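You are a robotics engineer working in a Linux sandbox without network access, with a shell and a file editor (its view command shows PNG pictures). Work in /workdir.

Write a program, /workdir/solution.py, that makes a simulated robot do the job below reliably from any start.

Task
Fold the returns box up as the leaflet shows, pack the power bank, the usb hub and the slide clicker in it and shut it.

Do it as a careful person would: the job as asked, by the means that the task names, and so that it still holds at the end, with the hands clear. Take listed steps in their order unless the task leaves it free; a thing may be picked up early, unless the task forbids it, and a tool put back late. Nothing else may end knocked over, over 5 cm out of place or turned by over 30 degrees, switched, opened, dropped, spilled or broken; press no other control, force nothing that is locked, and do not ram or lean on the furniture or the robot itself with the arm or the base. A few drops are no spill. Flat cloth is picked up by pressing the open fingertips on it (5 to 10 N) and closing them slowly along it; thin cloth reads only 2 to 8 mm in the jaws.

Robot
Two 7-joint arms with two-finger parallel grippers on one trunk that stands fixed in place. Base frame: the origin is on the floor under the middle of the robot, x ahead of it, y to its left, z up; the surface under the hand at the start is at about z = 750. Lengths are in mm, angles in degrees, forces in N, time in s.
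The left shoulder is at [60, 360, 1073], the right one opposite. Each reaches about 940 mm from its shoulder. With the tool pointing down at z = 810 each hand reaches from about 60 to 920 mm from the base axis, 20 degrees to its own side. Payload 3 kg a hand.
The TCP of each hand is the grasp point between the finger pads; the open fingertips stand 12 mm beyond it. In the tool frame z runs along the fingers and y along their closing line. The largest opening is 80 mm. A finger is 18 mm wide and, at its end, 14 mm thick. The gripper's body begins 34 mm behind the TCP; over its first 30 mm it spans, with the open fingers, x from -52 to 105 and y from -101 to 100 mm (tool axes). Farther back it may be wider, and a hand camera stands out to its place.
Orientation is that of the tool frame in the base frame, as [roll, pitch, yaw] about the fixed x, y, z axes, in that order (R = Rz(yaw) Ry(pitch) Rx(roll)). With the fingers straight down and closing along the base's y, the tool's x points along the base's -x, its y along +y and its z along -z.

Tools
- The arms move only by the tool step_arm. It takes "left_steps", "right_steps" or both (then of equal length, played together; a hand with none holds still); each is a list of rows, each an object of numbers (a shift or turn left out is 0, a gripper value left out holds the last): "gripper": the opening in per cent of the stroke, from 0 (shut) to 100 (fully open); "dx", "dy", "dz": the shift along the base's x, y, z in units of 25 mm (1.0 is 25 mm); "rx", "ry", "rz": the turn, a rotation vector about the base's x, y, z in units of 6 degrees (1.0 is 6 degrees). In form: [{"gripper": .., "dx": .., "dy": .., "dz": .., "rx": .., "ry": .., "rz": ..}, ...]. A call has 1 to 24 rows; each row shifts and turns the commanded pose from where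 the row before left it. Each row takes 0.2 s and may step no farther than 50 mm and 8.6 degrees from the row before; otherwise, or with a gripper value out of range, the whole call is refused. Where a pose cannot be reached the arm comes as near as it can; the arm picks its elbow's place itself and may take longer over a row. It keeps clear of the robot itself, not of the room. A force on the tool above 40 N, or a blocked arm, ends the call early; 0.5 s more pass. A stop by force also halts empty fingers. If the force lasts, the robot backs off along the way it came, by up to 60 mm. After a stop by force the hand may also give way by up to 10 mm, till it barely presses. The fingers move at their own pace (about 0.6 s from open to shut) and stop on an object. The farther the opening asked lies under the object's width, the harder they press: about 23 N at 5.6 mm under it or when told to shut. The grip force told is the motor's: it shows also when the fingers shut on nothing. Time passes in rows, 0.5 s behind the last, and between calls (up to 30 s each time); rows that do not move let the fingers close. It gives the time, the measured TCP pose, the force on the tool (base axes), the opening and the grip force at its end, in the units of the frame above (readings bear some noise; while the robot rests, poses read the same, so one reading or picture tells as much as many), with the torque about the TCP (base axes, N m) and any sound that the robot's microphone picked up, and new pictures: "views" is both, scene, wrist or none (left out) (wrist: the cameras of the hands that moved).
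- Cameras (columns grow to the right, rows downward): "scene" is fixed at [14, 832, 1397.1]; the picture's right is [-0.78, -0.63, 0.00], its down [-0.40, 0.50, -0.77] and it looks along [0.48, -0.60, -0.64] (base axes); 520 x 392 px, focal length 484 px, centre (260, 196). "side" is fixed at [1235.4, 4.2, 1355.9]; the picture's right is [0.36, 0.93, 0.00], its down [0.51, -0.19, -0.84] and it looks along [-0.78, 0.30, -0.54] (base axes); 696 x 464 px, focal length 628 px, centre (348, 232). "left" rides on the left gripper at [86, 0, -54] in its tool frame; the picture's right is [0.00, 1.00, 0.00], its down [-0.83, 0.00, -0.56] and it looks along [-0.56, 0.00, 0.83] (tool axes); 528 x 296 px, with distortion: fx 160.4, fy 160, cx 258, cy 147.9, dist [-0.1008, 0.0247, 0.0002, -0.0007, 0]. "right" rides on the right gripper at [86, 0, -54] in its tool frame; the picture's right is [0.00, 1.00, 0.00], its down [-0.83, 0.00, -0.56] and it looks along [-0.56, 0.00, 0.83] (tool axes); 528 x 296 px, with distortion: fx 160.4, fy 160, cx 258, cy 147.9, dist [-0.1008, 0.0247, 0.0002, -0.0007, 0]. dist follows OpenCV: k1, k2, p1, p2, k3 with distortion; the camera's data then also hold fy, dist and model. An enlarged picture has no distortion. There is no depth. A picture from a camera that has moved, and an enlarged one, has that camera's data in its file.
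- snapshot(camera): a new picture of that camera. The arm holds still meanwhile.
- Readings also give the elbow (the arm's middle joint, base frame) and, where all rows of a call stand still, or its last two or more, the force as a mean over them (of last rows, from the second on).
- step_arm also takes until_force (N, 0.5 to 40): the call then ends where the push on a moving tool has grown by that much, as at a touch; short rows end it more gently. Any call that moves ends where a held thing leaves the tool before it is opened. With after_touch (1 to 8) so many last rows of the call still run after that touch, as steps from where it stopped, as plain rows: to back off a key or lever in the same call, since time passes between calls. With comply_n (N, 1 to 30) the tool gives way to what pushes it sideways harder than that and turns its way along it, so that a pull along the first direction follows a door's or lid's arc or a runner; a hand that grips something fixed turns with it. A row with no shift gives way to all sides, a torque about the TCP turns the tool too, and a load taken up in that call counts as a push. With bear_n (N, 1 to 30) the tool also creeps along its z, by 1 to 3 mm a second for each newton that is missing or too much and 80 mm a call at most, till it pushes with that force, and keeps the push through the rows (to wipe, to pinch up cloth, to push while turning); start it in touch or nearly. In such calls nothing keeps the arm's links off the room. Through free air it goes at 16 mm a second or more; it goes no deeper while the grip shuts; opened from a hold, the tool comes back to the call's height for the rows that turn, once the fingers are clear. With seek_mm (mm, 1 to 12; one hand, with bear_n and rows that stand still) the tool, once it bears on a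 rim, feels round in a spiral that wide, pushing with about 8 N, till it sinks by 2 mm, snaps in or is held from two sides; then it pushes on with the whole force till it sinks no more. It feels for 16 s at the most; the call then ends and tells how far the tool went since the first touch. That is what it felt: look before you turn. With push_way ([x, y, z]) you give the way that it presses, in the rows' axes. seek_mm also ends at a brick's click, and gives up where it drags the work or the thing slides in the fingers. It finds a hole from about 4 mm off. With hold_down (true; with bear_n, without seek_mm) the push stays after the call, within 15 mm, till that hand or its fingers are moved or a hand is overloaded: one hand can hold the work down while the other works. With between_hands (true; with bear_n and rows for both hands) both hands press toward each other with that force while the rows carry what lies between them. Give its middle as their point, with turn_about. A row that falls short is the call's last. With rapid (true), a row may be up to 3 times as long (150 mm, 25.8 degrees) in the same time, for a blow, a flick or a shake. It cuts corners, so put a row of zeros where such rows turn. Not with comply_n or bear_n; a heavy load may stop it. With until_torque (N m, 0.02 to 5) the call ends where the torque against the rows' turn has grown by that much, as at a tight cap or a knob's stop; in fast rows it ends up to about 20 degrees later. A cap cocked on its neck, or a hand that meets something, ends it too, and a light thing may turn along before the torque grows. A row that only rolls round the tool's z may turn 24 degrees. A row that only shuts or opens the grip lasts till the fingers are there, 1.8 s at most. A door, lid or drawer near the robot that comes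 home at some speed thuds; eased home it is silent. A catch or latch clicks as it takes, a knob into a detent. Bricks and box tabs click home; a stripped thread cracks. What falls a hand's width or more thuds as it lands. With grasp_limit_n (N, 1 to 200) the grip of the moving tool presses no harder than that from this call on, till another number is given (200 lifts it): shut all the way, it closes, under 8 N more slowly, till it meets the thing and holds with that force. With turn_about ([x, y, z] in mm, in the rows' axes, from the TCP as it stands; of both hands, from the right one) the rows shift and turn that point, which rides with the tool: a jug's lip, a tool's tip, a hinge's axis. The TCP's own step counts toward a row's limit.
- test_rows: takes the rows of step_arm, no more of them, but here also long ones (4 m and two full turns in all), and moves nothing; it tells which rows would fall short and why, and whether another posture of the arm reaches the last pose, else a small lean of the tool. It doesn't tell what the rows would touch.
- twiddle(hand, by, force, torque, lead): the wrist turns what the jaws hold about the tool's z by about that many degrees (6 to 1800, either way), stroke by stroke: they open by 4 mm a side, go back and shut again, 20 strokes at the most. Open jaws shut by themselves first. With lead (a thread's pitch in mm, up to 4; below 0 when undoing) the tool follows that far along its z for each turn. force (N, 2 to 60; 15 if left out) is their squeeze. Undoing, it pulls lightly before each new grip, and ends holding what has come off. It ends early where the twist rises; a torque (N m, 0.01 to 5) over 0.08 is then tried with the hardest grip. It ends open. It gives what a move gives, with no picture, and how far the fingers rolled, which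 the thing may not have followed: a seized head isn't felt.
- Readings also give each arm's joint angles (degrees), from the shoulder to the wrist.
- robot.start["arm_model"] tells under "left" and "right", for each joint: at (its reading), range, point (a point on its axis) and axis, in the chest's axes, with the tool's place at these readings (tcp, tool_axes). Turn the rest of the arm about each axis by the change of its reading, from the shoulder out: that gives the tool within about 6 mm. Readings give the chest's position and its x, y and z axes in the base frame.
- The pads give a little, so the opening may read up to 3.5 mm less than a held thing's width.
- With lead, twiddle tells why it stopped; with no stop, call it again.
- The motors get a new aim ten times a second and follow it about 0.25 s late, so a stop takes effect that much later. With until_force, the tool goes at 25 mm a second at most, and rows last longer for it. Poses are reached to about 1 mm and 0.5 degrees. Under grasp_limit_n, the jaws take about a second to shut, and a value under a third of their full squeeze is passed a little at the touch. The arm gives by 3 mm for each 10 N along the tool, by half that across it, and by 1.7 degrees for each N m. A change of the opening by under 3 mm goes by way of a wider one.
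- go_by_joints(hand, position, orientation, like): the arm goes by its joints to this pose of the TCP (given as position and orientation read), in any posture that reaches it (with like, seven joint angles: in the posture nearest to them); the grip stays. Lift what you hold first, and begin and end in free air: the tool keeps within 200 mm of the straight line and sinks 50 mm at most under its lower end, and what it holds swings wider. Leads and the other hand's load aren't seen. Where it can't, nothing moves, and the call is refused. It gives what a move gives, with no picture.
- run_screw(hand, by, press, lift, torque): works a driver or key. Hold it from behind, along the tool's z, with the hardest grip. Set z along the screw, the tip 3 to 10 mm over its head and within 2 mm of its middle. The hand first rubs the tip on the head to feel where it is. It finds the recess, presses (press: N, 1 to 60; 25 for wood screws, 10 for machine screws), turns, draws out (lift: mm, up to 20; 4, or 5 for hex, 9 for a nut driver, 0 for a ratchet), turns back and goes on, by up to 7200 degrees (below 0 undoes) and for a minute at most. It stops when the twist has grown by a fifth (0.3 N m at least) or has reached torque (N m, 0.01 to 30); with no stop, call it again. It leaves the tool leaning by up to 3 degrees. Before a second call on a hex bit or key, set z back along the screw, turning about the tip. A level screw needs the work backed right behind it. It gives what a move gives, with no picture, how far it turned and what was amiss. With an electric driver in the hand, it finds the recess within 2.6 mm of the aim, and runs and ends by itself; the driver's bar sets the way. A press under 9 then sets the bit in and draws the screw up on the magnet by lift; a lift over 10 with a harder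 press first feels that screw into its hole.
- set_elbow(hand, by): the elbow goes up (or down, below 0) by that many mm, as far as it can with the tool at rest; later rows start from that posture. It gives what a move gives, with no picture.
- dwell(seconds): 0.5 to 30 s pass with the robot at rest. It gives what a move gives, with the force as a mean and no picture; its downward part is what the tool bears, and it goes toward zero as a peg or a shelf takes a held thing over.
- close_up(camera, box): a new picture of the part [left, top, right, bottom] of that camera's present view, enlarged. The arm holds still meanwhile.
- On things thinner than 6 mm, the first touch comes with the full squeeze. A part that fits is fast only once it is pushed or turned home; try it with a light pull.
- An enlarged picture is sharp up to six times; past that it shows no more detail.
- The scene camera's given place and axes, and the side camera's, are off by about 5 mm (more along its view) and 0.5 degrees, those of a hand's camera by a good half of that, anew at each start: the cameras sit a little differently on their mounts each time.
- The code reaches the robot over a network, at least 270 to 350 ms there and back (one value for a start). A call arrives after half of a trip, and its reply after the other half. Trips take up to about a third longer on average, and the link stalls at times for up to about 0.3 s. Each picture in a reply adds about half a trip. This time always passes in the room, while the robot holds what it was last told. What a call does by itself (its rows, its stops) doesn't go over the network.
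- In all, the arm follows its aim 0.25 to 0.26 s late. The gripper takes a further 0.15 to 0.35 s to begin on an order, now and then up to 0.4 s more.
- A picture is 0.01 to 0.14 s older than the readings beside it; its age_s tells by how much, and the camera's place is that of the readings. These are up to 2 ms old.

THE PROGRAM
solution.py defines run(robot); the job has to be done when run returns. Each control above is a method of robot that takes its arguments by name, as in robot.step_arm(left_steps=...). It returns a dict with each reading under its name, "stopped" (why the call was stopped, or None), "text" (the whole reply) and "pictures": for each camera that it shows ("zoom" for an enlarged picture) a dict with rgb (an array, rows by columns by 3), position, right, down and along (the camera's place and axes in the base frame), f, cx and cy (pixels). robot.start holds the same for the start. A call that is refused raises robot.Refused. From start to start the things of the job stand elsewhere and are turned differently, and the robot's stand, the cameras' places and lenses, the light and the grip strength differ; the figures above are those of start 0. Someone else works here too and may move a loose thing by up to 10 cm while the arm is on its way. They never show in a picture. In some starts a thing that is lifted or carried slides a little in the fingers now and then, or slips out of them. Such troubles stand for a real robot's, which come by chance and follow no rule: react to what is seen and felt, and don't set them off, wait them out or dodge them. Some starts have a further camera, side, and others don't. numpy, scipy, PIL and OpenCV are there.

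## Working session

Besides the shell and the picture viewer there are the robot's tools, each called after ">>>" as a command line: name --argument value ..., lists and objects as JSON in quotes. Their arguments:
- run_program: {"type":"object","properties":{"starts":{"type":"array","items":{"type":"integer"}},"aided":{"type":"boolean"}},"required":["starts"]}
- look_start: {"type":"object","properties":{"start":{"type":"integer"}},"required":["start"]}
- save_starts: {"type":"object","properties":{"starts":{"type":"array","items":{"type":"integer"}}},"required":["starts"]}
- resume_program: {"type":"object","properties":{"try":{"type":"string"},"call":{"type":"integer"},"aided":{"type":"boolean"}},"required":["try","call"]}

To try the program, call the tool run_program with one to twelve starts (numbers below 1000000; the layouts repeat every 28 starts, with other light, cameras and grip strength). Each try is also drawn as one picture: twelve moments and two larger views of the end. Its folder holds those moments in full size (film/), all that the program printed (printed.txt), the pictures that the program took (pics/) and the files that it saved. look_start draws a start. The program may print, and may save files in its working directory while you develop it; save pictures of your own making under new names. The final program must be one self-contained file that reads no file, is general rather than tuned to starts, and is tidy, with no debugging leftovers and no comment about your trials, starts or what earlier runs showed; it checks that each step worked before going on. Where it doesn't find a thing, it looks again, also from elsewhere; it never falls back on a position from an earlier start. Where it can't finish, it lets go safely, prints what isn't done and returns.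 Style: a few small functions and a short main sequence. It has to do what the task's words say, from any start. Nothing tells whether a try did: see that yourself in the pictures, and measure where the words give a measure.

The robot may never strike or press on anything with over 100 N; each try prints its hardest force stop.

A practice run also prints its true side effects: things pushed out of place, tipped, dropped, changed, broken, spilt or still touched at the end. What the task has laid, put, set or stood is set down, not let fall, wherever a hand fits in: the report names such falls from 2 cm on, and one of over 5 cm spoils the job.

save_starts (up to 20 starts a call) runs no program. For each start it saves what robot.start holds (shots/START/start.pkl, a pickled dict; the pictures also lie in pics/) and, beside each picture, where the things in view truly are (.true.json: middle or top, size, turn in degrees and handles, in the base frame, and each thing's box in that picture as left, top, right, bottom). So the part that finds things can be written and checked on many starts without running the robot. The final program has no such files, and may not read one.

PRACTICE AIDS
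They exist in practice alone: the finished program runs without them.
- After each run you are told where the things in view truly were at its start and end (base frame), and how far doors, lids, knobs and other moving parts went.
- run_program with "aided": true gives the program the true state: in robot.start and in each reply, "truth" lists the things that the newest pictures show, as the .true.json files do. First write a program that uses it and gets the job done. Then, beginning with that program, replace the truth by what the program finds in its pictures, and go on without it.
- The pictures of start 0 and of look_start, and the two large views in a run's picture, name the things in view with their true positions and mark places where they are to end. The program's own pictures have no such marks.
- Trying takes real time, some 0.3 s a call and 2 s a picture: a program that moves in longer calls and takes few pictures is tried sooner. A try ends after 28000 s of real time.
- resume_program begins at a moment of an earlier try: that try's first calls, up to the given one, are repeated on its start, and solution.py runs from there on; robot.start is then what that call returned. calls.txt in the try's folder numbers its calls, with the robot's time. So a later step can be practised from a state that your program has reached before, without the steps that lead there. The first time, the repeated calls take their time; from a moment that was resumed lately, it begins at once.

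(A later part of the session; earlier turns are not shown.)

```bash
cd /workdir && ls && wc -l src/*.py
```

```text
__pycache__
ck
dev
geo.py
mk.sh
mont.py
out.txt
pics
pr.sh
runs
shots
solution.py
solution_067.py
solution_070.py
solution_072.py
solution_080.py
src
src_063
src_064
src_065
src_066
src_067
src_070
src_072
src_078
src_079
src_080
start0
summ.py
v
  327 src/a_core.py
  308 src/b_vision.py
  385 src/c_steps.py
  268 src/d_main.py
 1288 total
```

```bash
cd /workdir && cat src/a_core.py src/b_vision.py
```

```text
"""Folds the returns box, packs the three items in it and shuts it.

Places on the box are given as (u, v, z) from the middle of its base: u across it, v toward
its lid, z up from the table. While it is folded, its "near" side faces the robot.
"""
import math
from collections import namedtuple
from contextlib import suppress

import cv2
import numpy as np
from scipy.spatial.transform import Rotation

TABLE = 750.0
X, Y, Z = np.eye(3)
HANDS = ("left", "right")
HARD = 200


class Trouble(Exception):
    """A step did not go as planned."""


class Slip(Trouble):
    """The fingers lost what they pressed on."""


# ---------------------------------------------------------------- geometry

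def vec(*values):
    return np.array(values, float)


def cos_sin(degrees):
    return vec(math.cos(math.radians(degrees)), math.sin(math.radians(degrees)))


def heading(way):
    return math.degrees(math.atan2(way[1], way[0]))


def turn(axis, degrees):
    return Rotation.from_rotvec(np.divide(axis, np.linalg.norm(axis)) * math.radians(degrees)).as_matrix()


def upright(yaw, lean=(0, 0)):
    """Fingers down, the camera looking toward yaw, the wrist leaning by so many degrees toward x and y."""
    axes = turn(Z, yaw) @ np.diag([-1.0, 1.0, -1.0])
    amount = math.hypot(*lean)
    return turn([-lean[1], lean[0], 0], amount) @ axes if amount else axes


class Pose:
    """Place and axes of a hand's TCP, with the opening in mm (None keeps it)."""

    def __init__(self, point, axes, gap=None):
        self.point, self.axes, self.gap = np.asarray(point, float), axes, gap

    def shifted(self, by):
        return Pose(self.point + by, self.axes, self.gap)

    def opened(self, gap):
        return Pose(self.point, self.axes, gap)

    def swung(self, centre, axis, degrees):
        rotation = turn(axis, degrees)
        return Pose(centre + rotation @ (self.point - centre), rotation @ self.axes, self.gap)


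class Frame:
    """A frame that lies on the table."""

    def __init__(self, x, y, yaw):
        self.origin, self.yaw, self.axes = vec(x, y, TABLE), yaw, turn(Z, yaw)

    def point(self, *local):
        return self.origin + self.axes @ vec(*local)

    def local(self, point):
        return (point - self.origin) @ self.axes

    def child(self, x, y, yaw=0):
        return Frame(*self.point(x, y, 0)[:2], self.yaw + yaw)

    def toward(self, goal, share):
        x, y, _ = self.origin + share * (goal.origin - self.origin)
        return Frame(x, y, self.yaw + share * (goal.yaw - self.yaw))

    def tip(self, local, axes, gap=None, edge=0):
        """The pose that has the fingertips' middle (or their edge, along the tool's x) there."""
        return Pose(self.point(*(vec(*local) - axes @ vec(edge, 0, 12))), self.axes @ axes, gap)

    def touch(self, local, axes, gap, way):
        """The pose that has the fingertips' foremost edge or corner, in that way, there."""
        corners = np.array([[x, y, 12] for x in (-9, 9) for y in (-14 - gap / 2, 14 + gap / 2)]) @ axes.T
        foremost = corners[corners @ way > max(corners @ way) - 0.5].mean(0)
        return Pose(self.point(*(vec(*local) - foremost)), self.axes @ axes, gap)


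# ---------------------------------------------------------------- arms

class Arms:
    """Moves the hands through poses and keeps the newest readings."""

    def __init__(self, robot):
        self.robot, self.reading = robot, robot.start
        self.aim, self.clicks = {}, 0
        self.sync(*HANDS)

    def call(self, control, **arguments):
        try:
            reply = getattr(self.robot, control)(**arguments)
        except self.robot.Refused as refusal:
            self.sync(*HANDS)
            raise Trouble(str(refusal))
        if "left_position" in reply:
            self.reading = reply
        self.clicks += sum(line.count("click") for line in reply["text"].split("\n") if line.startswith("heard"))
        return reply

    def pose(self, hand):
        axes = Rotation.from_euler("xyz", self.reading[hand + "_orientation"], degrees=True)
        return Pose(self.reading[hand + "_position"], axes.as_matrix())

    def force(self, hand):
        return vec(*self.reading[hand + "_wrist_force"])

    def gap(self, hand):
        return self.reading[hand + "_opening"]

    def sync(self, *hands):
        self.aim.update({hand: self.pose(hand) for hand in hands})

    def wait(self, seconds):
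        self.call("dwell", seconds=seconds)

    def rows(self, ways, mm, deg):
        """The rows that take each hand through its poses, the hands keeping step."""
        rows = {hand: [] for hand in ways}
        for k in range(max(map(len, ways.values()))):
            legs = {}
            for hand, way in ways.items():
                start, goal = self.aim[hand], way[min(k, len(way) - 1)]
                spin = Rotation.from_matrix(goal.axes @ start.axes.T).as_rotvec(degrees=True)
                legs[hand] = (goal.point - start.point, spin, goal.gap)
                self.aim[hand] = goal
            count = max(1, *(math.ceil(max(np.linalg.norm(shift) / mm, np.linalg.norm(spin) / deg))
                             for shift, spin, _ in legs.values()))
            for hand, (shift, spin, gap) in legs.items():
                row = dict(zip(("dx", "dy", "dz", "rx", "ry", "rz"), (np.r_[shift / 25, spin / 6] / count).tolist()))
                if gap is not None:
                    row["gripper"] = float(np.clip(gap / 0.8, 0, 100))
                rows[hand] += [row] * count
        return rows

    def move(self, mm=40, deg=8, rest=0, until=None, grip=None, **ways):
        """Takes each named hand through its pose or poses; true if it ended at a touch of `until` newtons."""
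        limits = {name: force for name, force in (("until_force", until), ("grasp_limit_n", grip)) if force}
        ways = {hand: way if isinstance(way, list) else [way] for hand, way in ways.items()}
        rows = {hand: steps + [{"dx": 0.0}] * rest for hand, steps in self.rows(ways, mm, deg).items()}
        for first in range(0, max(map(len, rows.values())), 24):
            steps = {hand + "_steps": steps[first:first + 24] for hand, steps in rows.items()}
            reply = self.call("step_arm", **steps, **limits)
            short = [line for line in reply["text"].split("\n") if "out of reach" in line]
            if reply["stopped"] or short:
                self.sync(*HANDS)
                reason = reply["stopped"] or short[0]
                if "as much as was asked" in reason:
                    return True
                raise (Slip if "left the tool" in reason else Trouble)(reason)
        return False

    def follow(self, stages, **how):
        """Moves both hands through a list of pairs of poses."""
        self.move(**how, **{hand: [stage[hand] for stage in stages] for hand in HANDS})

    def travel(self, over=90, exact=True, **goals):
        """Up to this height over the table, across, and down to poses in free air."""
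        ways = {}
        for hand, goal in goals.items():
            start, height = self.aim[hand], TABLE + over + 12
            up, across = (np.r_[end.point[:2], max(end.point[2], height)] for end in (start, goal))
            yaw = (wrist_yaw(hand, start.axes) + wrist_yaw(hand, goal.axes)) / 2
            ways[hand] = [Pose(up, start.axes), Pose((up + across) / 2, upright(yaw), goal.gap),
                          Pose(across, goal.axes, goal.gap), goal]
        self.move(rest=1, **ways)
        if exact:
            self.correct(*goals)

    def correct(self, *hands):
        """Makes up for what the hands stand short of their poses."""
        goals = {hand: self.aim[hand] for hand in hands}
        self.sync(*hands)
        self.move(**goals)

    def bear(self, hand, force):
        """Lowers a hand that is in touch till it pushes down with about that force."""
        for _ in range(3):
            missing = force - self.force(hand)[2]
            if missing < 2:
                break
            self.move(mm=1.5, rest=2, **{hand: self.aim[hand].shifted(-Z * min(missing, 12) / 2.8)})

    def let_go(self, hand, gap=40):
        self.move(rest=3, grip=HARD, **{hand: self.aim[hand].opened(gap)})
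        self.move(mm=15, **{hand: self.aim[hand].shifted(45 * Z)})

    def unwind(self):
        """Brings both arms, with the hands where they are, into the elbow-up posture from which they reach best."""
        for hand in HANDS:
            pose = {name: self.reading[f"{hand}_{name}"] for name in ("position", "orientation")}
            wrist = self.reading[hand + "_joint angles"][5:]
            with suppress(Trouble):
                self.call("go_by_joints", hand=hand, like=[0, -25, 0, 130, 0, *wrist], **pose)
        self.sync(*HANDS)

    def back_off(self):
        """After trouble: eases both grips and draws the hands back and up."""
        for hand in HANDS:
            try:
                gap = self.gap(hand) + (16 if self.gap(hand) < 12 else 40)
                self.move(rest=3, grip=HARD, **{hand: self.aim[hand].opened(gap)})
                back = self.aim[hand].shifted(-25 * self.aim[hand].axes[:, 2])
                self.move(mm=6, **{hand: [back, back.shifted(35 * Z)]})
            except Trouble as trouble:
                print(f"The {hand} hand could not back off: {trouble}")


def attempt(step, arms, *arguments):
    """Takes a step, and backs off if it goes wrong; true if it ran to its end."""
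    try:
        step(arms, *arguments)
        return True
    except Trouble as trouble:
        print(f"{step.__name__}: {trouble}")
        arms.back_off()
        return False


def wrist_yaw(hand, axes):
    """The yaw of these axes, within the range that this hand's wrist turns through."""
    lowest = -265 if hand == "left" else -95
    yaw = heading((axes[0, 0] - axes[1, 1], axes[1, 0] + axes[0, 1])) + 180
    return (yaw - lowest) % 360 + lowest


# ---------------------------------------------------------------- the things

SIDE, WALL, EAR, WING, FLAP, HIGH = 101.6, 76.5, 73.2, 97.0, 270.6, 51.1

# A tint is the log of red over green and of green over blue, less the table's.
Item = namedtuple("Item", "name length width height chamfer tint")
ITEMS = (Item("power bank", 92, 44, 20, 3, vec(-0.36, -0.47)),
         Item("usb hub", 96, 34, 19, 2, vec(-0.027, -0.087)),
         Item("slide clicker", 100, 36, 20, 9, vec(0.8, 0.02)))


def cut_blank():
    """Each panel's parent, the way outward from its crease, and its flat outline, which starts on the crease."""
    def band(v0, v1, half0, half1):
        return [(-half0, v0), (half0, v0), (half1, v1), (-half1, v1)]

    panels = {"base": (None, -Y, band(WALL, -WALL, SIDE, SIDE)),
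              "front wall": ("base", -Y, band(-WALL, -127.6, 103, 103)),
              "wall top": ("front wall", -Y, band(-127.6, -134.4, 100, 100)),
              "inner wall": ("wall top", -Y, band(-134.4, -185, 99.5, 96)),
              "back wall": ("base", Y, band(WALL, 127.7, 103, 103)),
              "lid": ("back wall", Y, band(127.7, FLAP, 98, 98)),
              "flap": ("lid", Y, band(FLAP, 313, 92, 81))}
    side = np.array([(SIDE, -73.5), (SIDE, 73.5), (153, 73.5), (153, -73.5)])
    wing = np.array([(WING, 134), (108, 137), (118, 143), (131, 158), (141, 181), (141, 247), (WING, 263)])
    ear = np.array([(105, EAR), (151, EAR), (151, 112), (141, 132), (105, 132)])
    for name, u in (("near", -1), ("far", 1)):
        panels[name + " side"] = ("base", u * X, side * (u, 1))
        panels[name + " wing"] = ("lid", u * X, wing * (u, 1))
        for end, v in (("front", -1), ("back", 1)):
            panels[f"{name} {end} ear"] = (name + " side", v * Y, ear * (u, v))
    return panels


PANELS = cut_blank()


def prism(outline, height):
    return np.array([(x, y, z) for z in (0, height) for x, y in outline])


def item_solid(item, place, floor=0):
    """The item's corners, drawn in a little for its rounded edges."""
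    x, y, cut = item.length / 2 - 1.2, item.width / 2 - 1.2, item.chamfer
    outline = [(a * corner[0], b * corner[1]) for a in (-1, 1) for b in (-1, 1) for corner in ((x - cut, y), (x, y - cut))]
    return prism(outline, item.height - 1) @ place.axes.T + place.point(0, 0, floor)


class Box(Frame):
    """The box's place, the angle of each panel's crease, and whether it lies tipped onto its back wall."""

    def __init__(self, x, y, yaw, angles=None, tipped=False):
        super().__init__(x, y, yaw)
        self.angles, self.tipped = {**dict.fromkeys(PANELS, 0.0), **(angles or {})}, tipped
        self.angles["base"] = self["back wall"] if tipped else 0.0

    def __getitem__(self, panel):
        return self.angles[panel]

    def changed(self, angles=None, place=None):
        place = place or self
        return Box(*place.origin[:2], place.yaw, {**self.angles, **(angles or {})}, self.tipped)

    def rocked(self):
        return Box(*self.origin[:2], self.yaw, self.angles, not self.tipped)

    def height(self):
        return np.vstack(self.solids())[:, 2].max() - TABLE

    def holds(self, points):
        return (abs(self.local(points))[:, :2] < (SIDE + 4, WALL + 4)).all()

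    def solids(self):
        """The corners of every panel, in the base frame."""
        placed, solids = {None: (self.axes, self.origin)}, []
        for name, (parent, outward, outline) in PANELS.items():
            axes, origin = placed[parent]
            fold, crease = turn((outward[1], -outward[0], 0), self[name]), vec(*outline[0], 1.5)
            placed[name] = axes @ fold, origin + axes @ (crease - fold @ crease)
            solids.append(prism(outline, 3) @ placed[name][0].T + placed[name][1])
        return solids


# ---------------------------------------------------------------- seeing

CAMERA = vec(86, 0, -54)
CAMERA_AXES = np.array([[0, 1, 0], [-0.83, 0, -0.56], [-0.56, 0, 0.83]]).T
CELL = 4
GRID = np.stack([*np.meshgrid(np.arange(160, 1080, CELL), np.arange(-520, 760, CELL), indexing="ij"),
                 np.full((920 // CELL, 1280 // CELL), TABLE)], -1)


def looking(camera, target):
    """The hand's pose that has its camera at that place and the target in view beside the fingers."""
    way = np.subtract(target, camera)
    yaw, slant = heading(way), heading((-way[2], math.hypot(*way[:2]))) - 20
    axes = upright(yaw, -slant * cos_sin(yaw))
    return Pose(camera - axes @ CAMERA, axes, 80)


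class Camera:
    """What is learnt of a hand's camera: the errors of its mount and lens, and the table's colour as it shows it."""

    def __init__(self):
        self.error, self.white = np.zeros(7), None


class View:
    """An undistorted picture from a hand's camera."""

    def __init__(self, camera, picture):
        self.camera, self.place = camera, vec(*picture["position"])
        self.axes = np.array([picture[name] for name in ("right", "down", "along")]).T
        self.focal, self.centre = picture["f"], vec(picture["cx"], picture["cy"]) - 0.5
        self.rgb = cv2.GaussianBlur(picture["rgb"].astype(np.float32), (0, 0), 0.5) + 3
< truncated lines 362-363 >
... 0.32) & (down < 0.7)).astype(np.float32)
        if camera.white is None:
            colours = self.on_table(self.rgb)[(self.on_table(self.clear) > 0.9) & (abs(GRID[..., 0] - 620) < 140)]
            camera.white = np.median(colours[colours[:, 2] > np.percentile(colours[:, 2], 60)], 0)
        self.rgb *= camera.white[1] / camera.white
        table = (abs(self.tints()).max(-1) < 0.05) & (self.rgb[..., 1] > 0.6 * camera.white[1])
        if table.mean() > 0.1:
            self.rgb *= np.median(self.rgb[table][:, 1:2] / self.rgb[table], 0)
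        floor = (self.rgb[..., 1] < 0.4 * camera.white[1]) & (self.rgb[..., 0] < 1.12 * self.rgb[..., 1])
        floor = cv2.dilate(cv2.erode(cv2.medianBlur(floor.astype(np.uint8), 3), np.ones((3, 3))), np.ones((11, 11)))
        self.weight = self.clear * (1 - 0.75 * floor).astype(np.float32)

    def project(self, points):
        shift, spin, zoom = np.split(self.camera.error, [3, 6])
        local = ((points - self.place) @ self.axes - shift) @ Rotation.from_rotvec(spin, degrees=True).as_matrix()
        return self.focal * (1 + zoom) * local[..., :2] / np.maximum(local[..., 2:], 5) + self.centre

    def on_table(self, image, height=0):
        """The image as seen from straight above, on the grid."""
        return cv2.remap(image, self.project(GRID + height * Z).astype(np.float32), None, cv2.INTER_LINEAR)

    def tints(self):
        return np.log(self.rgb[..., :2] / self.rgb[..., 1:])

    def card(self):
        """How much each pixel looks like card, from 0 to 1; the table takes on some of that colour in the box's shade."""
        red, green, blue = cv2.split(self.rgb)
        share = (red - green) / (0.125 * red + 2)
        olive = np.maximum(0, (green - blue) / (0.2 * green + 2) - 1.3 * share - 0.3)
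        shade = 0.09 + np.clip(1.7 * (0.6 - green / self.camera.white[1]), 0, 0.45)
        return np.clip(np.minimum((share - shade) / (1 - shade) - olive, 8 - 2.5 * share), 0, 1)

    def like(self, item):
        """How much each pixel has the item's colour, from 0 to 1."""
        tint = self.tints() / (item.tint @ item.tint)
        along, across = tint @ item.tint, abs(tint @ (item.tint[::-1] * (1, -1)))
        share = np.minimum(1.5 * along - 0.25, 4.5 - 1.5 * along) - np.maximum(0, 1.5 * across - 0.4 - along / 3)
        share = np.clip(share, 0, 1) * (self.rgb.max(-1) > 0.2 * self.camera.white[1])
        return cv2.GaussianBlur(share.astype(np.float32), (0, 0), 0.8)

    def outline(self, solids, fine):
        shapes = np.split(self.project(np.vstack(solids)), np.cumsum([len(solid) for solid in solids[:-1]]))
        return shadow(shapes, self.clear.shape, fine)


def shadow(shapes, size, fine=1):
    """How much of each pixel the shapes' hulls cover, drawn so many times finer."""
    canvas = np.zeros((size[0] * fine, size[1] * fine), np.uint8)
    for shape in shapes:
        corners = np.clip(((shape + 0.5) * fine - 0.5) * 16, -1e6, 1e6).round().astype(np.int32)
        cv2.fillConvexPoly(canvas, cv2.convexHull(corners), 255, shift=4)
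    return cv2.resize(canvas, size[::-1], interpolation=cv2.INTER_AREA).astype(np.float32) / 255


def search(views, masks, solids, yaws, height=0, where=True):
    """The place on the table where the masks look most like these solids from above, and how well."""
    weights = [view.on_table(view.clear, height) / np.sum((GRID - view.place) ** 2, -1) ** 2 for view in views]
    seen = sum(view.on_table(mask, height) * weight for view, mask, weight in zip(views, masks, weights))
    seen = (seen / (sum(weights) + 1e-20)).astype(np.float32)
    half = int(np.abs(np.vstack(solids)[:, :2]).max() * 1.2 / CELL) + 6
    best = (-1, None)
    for yaw in yaws:
        inside = shadow([(solid @ turn(Z, yaw).T)[:, 1::-1] / CELL + half for solid in solids], (2 * half + 1,) * 2, 2)
        ring = cv2.dilate(inside, np.ones((7, 7))) - inside
        score = cv2.filter2D(seen, -1, inside / inside.sum() - ring / ring.sum(), borderType=cv2.BORDER_CONSTANT) * where
        cell = np.unravel_index(score.argmax(), score.shape)
        if score[cell] > best[0]:
            best = (score[cell], Frame(*GRID[cell][:2], yaw))
    return best


def table_edge(views):
    """The x at which the dark floor gives way to the table."""
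    light = sum(view.on_table(view.clear * (view.rgb[..., 1] > 0.5 * view.camera.white[1])) for view in views)
    light = (light / (sum(view.on_table(view.clear) for view in views) + 0.01))[:100, abs(GRID[0, :, 1]) < 360].mean(1)
    return GRID[3 + np.argmax(light[6:] + light[4:-2] - light[2:-4] - light[:-6]), 0, 0]


class Fit:
    """Compares the masks with the outline of a model, whose solids depend on some values."""

    def __init__(self, views, masks, model):
        self.views, self.masks, self.model = views, masks, model

    def misfit(self, values, scale):
        solids, parts = self.model(values), []
        for view, mask in zip(self.views, self.masks):
            part = (view.outline(solids, 3 if scale == 1 else 1) - mask) * view.weight
            part = cv2.resize(part, None, fx=1 / scale, fy=1 / scale, interpolation=cv2.INTER_AREA)
            parts.append(cv2.GaussianBlur(part, (0, 0), 1).ravel() * (0.4 * scale))
        return np.concatenate(parts)

    def cost(self, values):
        return np.sum(self.misfit(values, 2) ** 2)

    def refine(self, values, spreads, steps, scales):
        """Gauss-Newton from coarse to fine; each value is held near its start by its spread."""
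        start, values, free = values, values.copy(), np.flatnonzero(spreads)
        weights = np.diag(1 / spreads[free] ** 2)
        for scale in scales:
            nudges = np.diag(steps * math.sqrt(scale))[free]
            slopes = np.array([(self.misfit(values + nudge, scale) - self.misfit(values - nudge, scale)) / (2 * nudge.sum())
                               for nudge in nudges])
            for _ in range(4):
                pull = slopes @ self.misfit(values, scale) + weights @ (values - start)[free]
                values[free] -= np.linalg.solve(slopes @ slopes.T + weights, pull)
        return values

    def match(self, values, rim):
        """From 0 to 1: how much more the masks are set inside the outline than outside, within that share of its size."""
        shares = np.zeros((2, 2))
        for view, mask in zip(self.views, self.masks):
            inside = view.outline(self.model(values), 1)
            band = np.ones((2 * int(rim * math.sqrt(inside.sum())) + 5,) * 2)
            sides = inside - cv2.erode(inside, band), cv2.dilate(inside, band) - inside
            shares += [((side * view.clear * mask).sum(), (side * view.clear).sum()) for side in sides]
        within, without = shares[:, 0] / (shares[:, 1] + 50)
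        return within - without


def fit_box(views, box, angles):
    """The box near this one that the views show, and how well; some creases may have moved, to about these angles."""
    def model(values):
        return box.changed(dict(zip(angles, values[3:])), Frame(*values[:3]))

    fit = Fit(views, [view.card() for view in views], lambda values: model(values).solids())
    values, count = np.r_[box.origin[:2], box.yaw, list(angles.values())], len(angles)
    undone = np.r_[0, 0, 0, [box[name] - angle for name, angle in angles.items()]]
    steps = np.r_[0.7, 0.7, 0.25, [1.5] * count]
    values = fit.refine(values, np.r_[60, 60, 20, [0] * count], steps, (24, 16, 8, 4))
    values = min((values + share * undone for share in np.arange(0, 1.1, 0.125)), key=fit.cost)
    for crease in np.eye(3 + count)[3:]:
        values = values + crease * min(range(-100, 30, 10), key=lambda by: fit.cost(values + by * crease) + abs(by) / 3)
    values = fit.refine(values, np.r_[60, 60, 20, [8] * count], steps, (4, 2, 1, 1))
    return model(values), fit.match(values, 0.04)


def fit_item(views, item, place, floor=0):
    fit = Fit(views, [view.like(item) for view in views], lambda values: [item_solid(item, Frame(*values), floor)])
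    values = fit.refine(np.r_[place.origin[:2], place.yaw], vec(30, 30, 30), vec(0.5, 0.5, 1), (8, 4, 2, 1))
    return Frame(*values), fit.match(values, 0.14)


def calibrate(views, box, cameras):
    """Finds the two cameras' errors from views of the flat blank."""
    def model(values):
        for camera, error in zip(cameras, values[3:].reshape(2, 7)):
            camera.error = error
        return Box(*values[:3]).solids()

    spreads = np.r_[20, 20, 10, [3, 3, 4, 0.4, 0.4, 0.4, 0.01] * 2]
    steps = np.r_[0.7, 0.7, 0.25, [0.7, 0.7, 1.5, 0.1, 0.1, 0.2, 0.002] * 2]
    fit = Fit(views, [view.card() for view in views], model)
    model(fit.refine(np.r_[box.origin[:2], box.yaw, np.zeros(14)], spreads, steps, (6, 2, 1)))


class Eyes:
    """Looks with the hands' cameras, and knows the table's near edge and where the things were last seen."""

    def __init__(self, arms):
        self.arms, self.cameras = arms, {hand: Camera() for hand in HANDS}
        self.edge, self.box, self.places = None, Box(0, 0, 0), {}

    def shoot(self, hand, points=None):
        """An enlarged picture of these points, or of all that the hand's camera sees."""
        frame = vec(10, 0, 518, 285)
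        if points is not None:
            pose = self.arms.pose(hand)
            local = ((points - pose.point) @ pose.axes - CAMERA) @ CAMERA_AXES
            pixels = 160 * local[:, :2] / local[:, 2:] + (258, 148)
            frame = np.clip(np.r_[pixels.min(0) - 12, pixels.max(0) + 12], (0, 0, 60, 40), (468, 256, 528, 296))
        reply = self.arms.call("close_up", camera=hand, box=frame.round().astype(int).tolist())
        return View(self.cameras[hand], reply["pictures"]["zoom"])

    def surveys(self):
        """Wide views of the table, and again from elsewhere for as long as they are asked for."""
        for x in (530, 620, 450):
            self.arms.travel(self.box.height() + 40, exact=False, left=looking(vec(x, 540, 1170), vec(x, 300, TABLE)),
                             right=looking(vec(x, -430, 1110), vec(x, -230, TABLE)))
            views = [self.shoot(hand) for hand in HANDS]
            self.arms.travel(exact=False, right=looking(vec(x, -200, 1110), vec(x, 0, TABLE)))
            yield views + [self.shoot("right")]

    def spot(self, views, item, where=None):
        """Notes where the views show the item, on the table or in that part of the grid; true if they do."""
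        if where is None:
            where = (GRID[..., 0] > self.edge - 20) & (GRID[..., 1] < 400)
        score, place = search(views, [view.like(item) for view in views], [item_solid(item, Frame(0, 0, 0))],
                              range(-30, 150, 10), 15, where)
        if score > 0.45:
            self.places[item.name] = place
        return score > 0.45

    def spot_box(self, views, angles, yaw):
        """Notes where the views show the box, turned by about that much; true if they do."""
        shape = self.box.changed(angles, Frame(0, 0, 0))
        masks = [view.card() for view in views]
        _, place = search(views, masks, shape.solids(), yaw + np.arange(-88, 89, 8), shape.height() / 3)
        box, match = fit_box(views, self.box.changed(place=place), angles)
        if match > 0.5:
            self.box = self.box.changed(place=box)
        return match > 0.5

    def find_all(self):
        for views in self.surveys():
            self.edge = table_edge(views)
            if all([self.spot_box(views, {}, 0)] + [self.spot(views, item) for item in ITEMS]):
                return
        raise Trouble("the blank or an item is not to be seen")

    def floor(self, place):
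        """How high above the table an item lies at that place: in the tray it lies on the card."""
        return 3 if self.box["wall top"] > 45 and self.box.holds(place.origin[None]) else 0

    def find(self, item):
        """Looks for the item in the tray and on the table, and notes where its neighbours lie now."""
        if self.box["wall top"] > 45 and item in self.packed():
            return
        loose = [other for other in ITEMS if other is item or not self.floor(self.places[other.name])]
        for views in self.surveys():
            if item in [other for other in loose if self.spot(views, other)]:
                return
        raise Trouble(f"the {item.name} is not to be seen")

    def from_home(self, angles):
        """Both hands go to their places beside the box and take a picture of it."""
        corners = np.vstack(self.box.solids() + self.box.changed(angles).solids())
        middle = (corners.min(0) + corners.max(0)) / 2
        cameras = {"left": vec(440, 520, 1170), "right": vec(440, -340, 1170)}
        poses = {hand: looking(camera, middle + (camera - middle) * (0.12, 0.12, 0)) for hand, camera in cameras.items()}
        over = max(90, corners[:, 2].max() - TABLE + 40)
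        try:
            self.arms.travel(over, exact=False, **poses)
        except Trouble:
            self.arms.back_off()
            for hand in HANDS:
                self.arms.travel(over, exact=False, **{hand: poses[hand]})
        self.arms.unwind()
        return [self.shoot(hand, corners) for hand in HANDS]

    def look(self, angles=None):
        """Measures the box anew, after a step that should have brought some creases to these angles."""
        rocks = 15 < self.box["back wall"] < 60
        angles = {name: self.box[name] for name in ("back wall", "lid") if rocks} | (angles or {})
        for _ in range(3):
            views = self.from_home(angles)
            guesses = (self.box, self.box.rocked()) if rocks else (self.box,)
            box, match = max((fit_box(views, guess, angles) for guess in guesses), key=lambda fit: fit[1])
            if match > 0.6:
                far, self.box = np.linalg.norm(box.origin - self.box.origin) > 25, box
                if not far:
                    return
            elif not any(self.spot_box(views, angles, self.box.yaw) for views in self.surveys()):
                break
        raise Trouble("the box is not to be seen as it should be")

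    def calibrate(self):
        views = []
        for hand in HANDS:
            for u in (-120, 120):
                self.arms.travel(exact=False, **{hand: looking(self.box.point(u, 60, 370), self.box.point(-u / 20, 60, 0))})
                views.append(self.shoot(hand, np.vstack(self.box.solids())))
            home = self.from_home({})
        calibrate(views + home, self.box, self.cameras.values())
        self.look()

    def packed(self):
        """The items that a look from above shows lying in the tray."""
        self.arms.travel(exact=False, right=looking(self.box.point(0, -70, 330), self.box.point(0, 0, 0)))
        views = [self.shoot("right", self.box.solids()[0])]
        tray = (abs(self.box.local(GRID))[..., :2] < (SIDE, WALL)).all(-1)
        return [item for item in ITEMS
                if self.spot(views, item, tray) and self.box.holds(item_solid(item, self.places[item.name]))]
```

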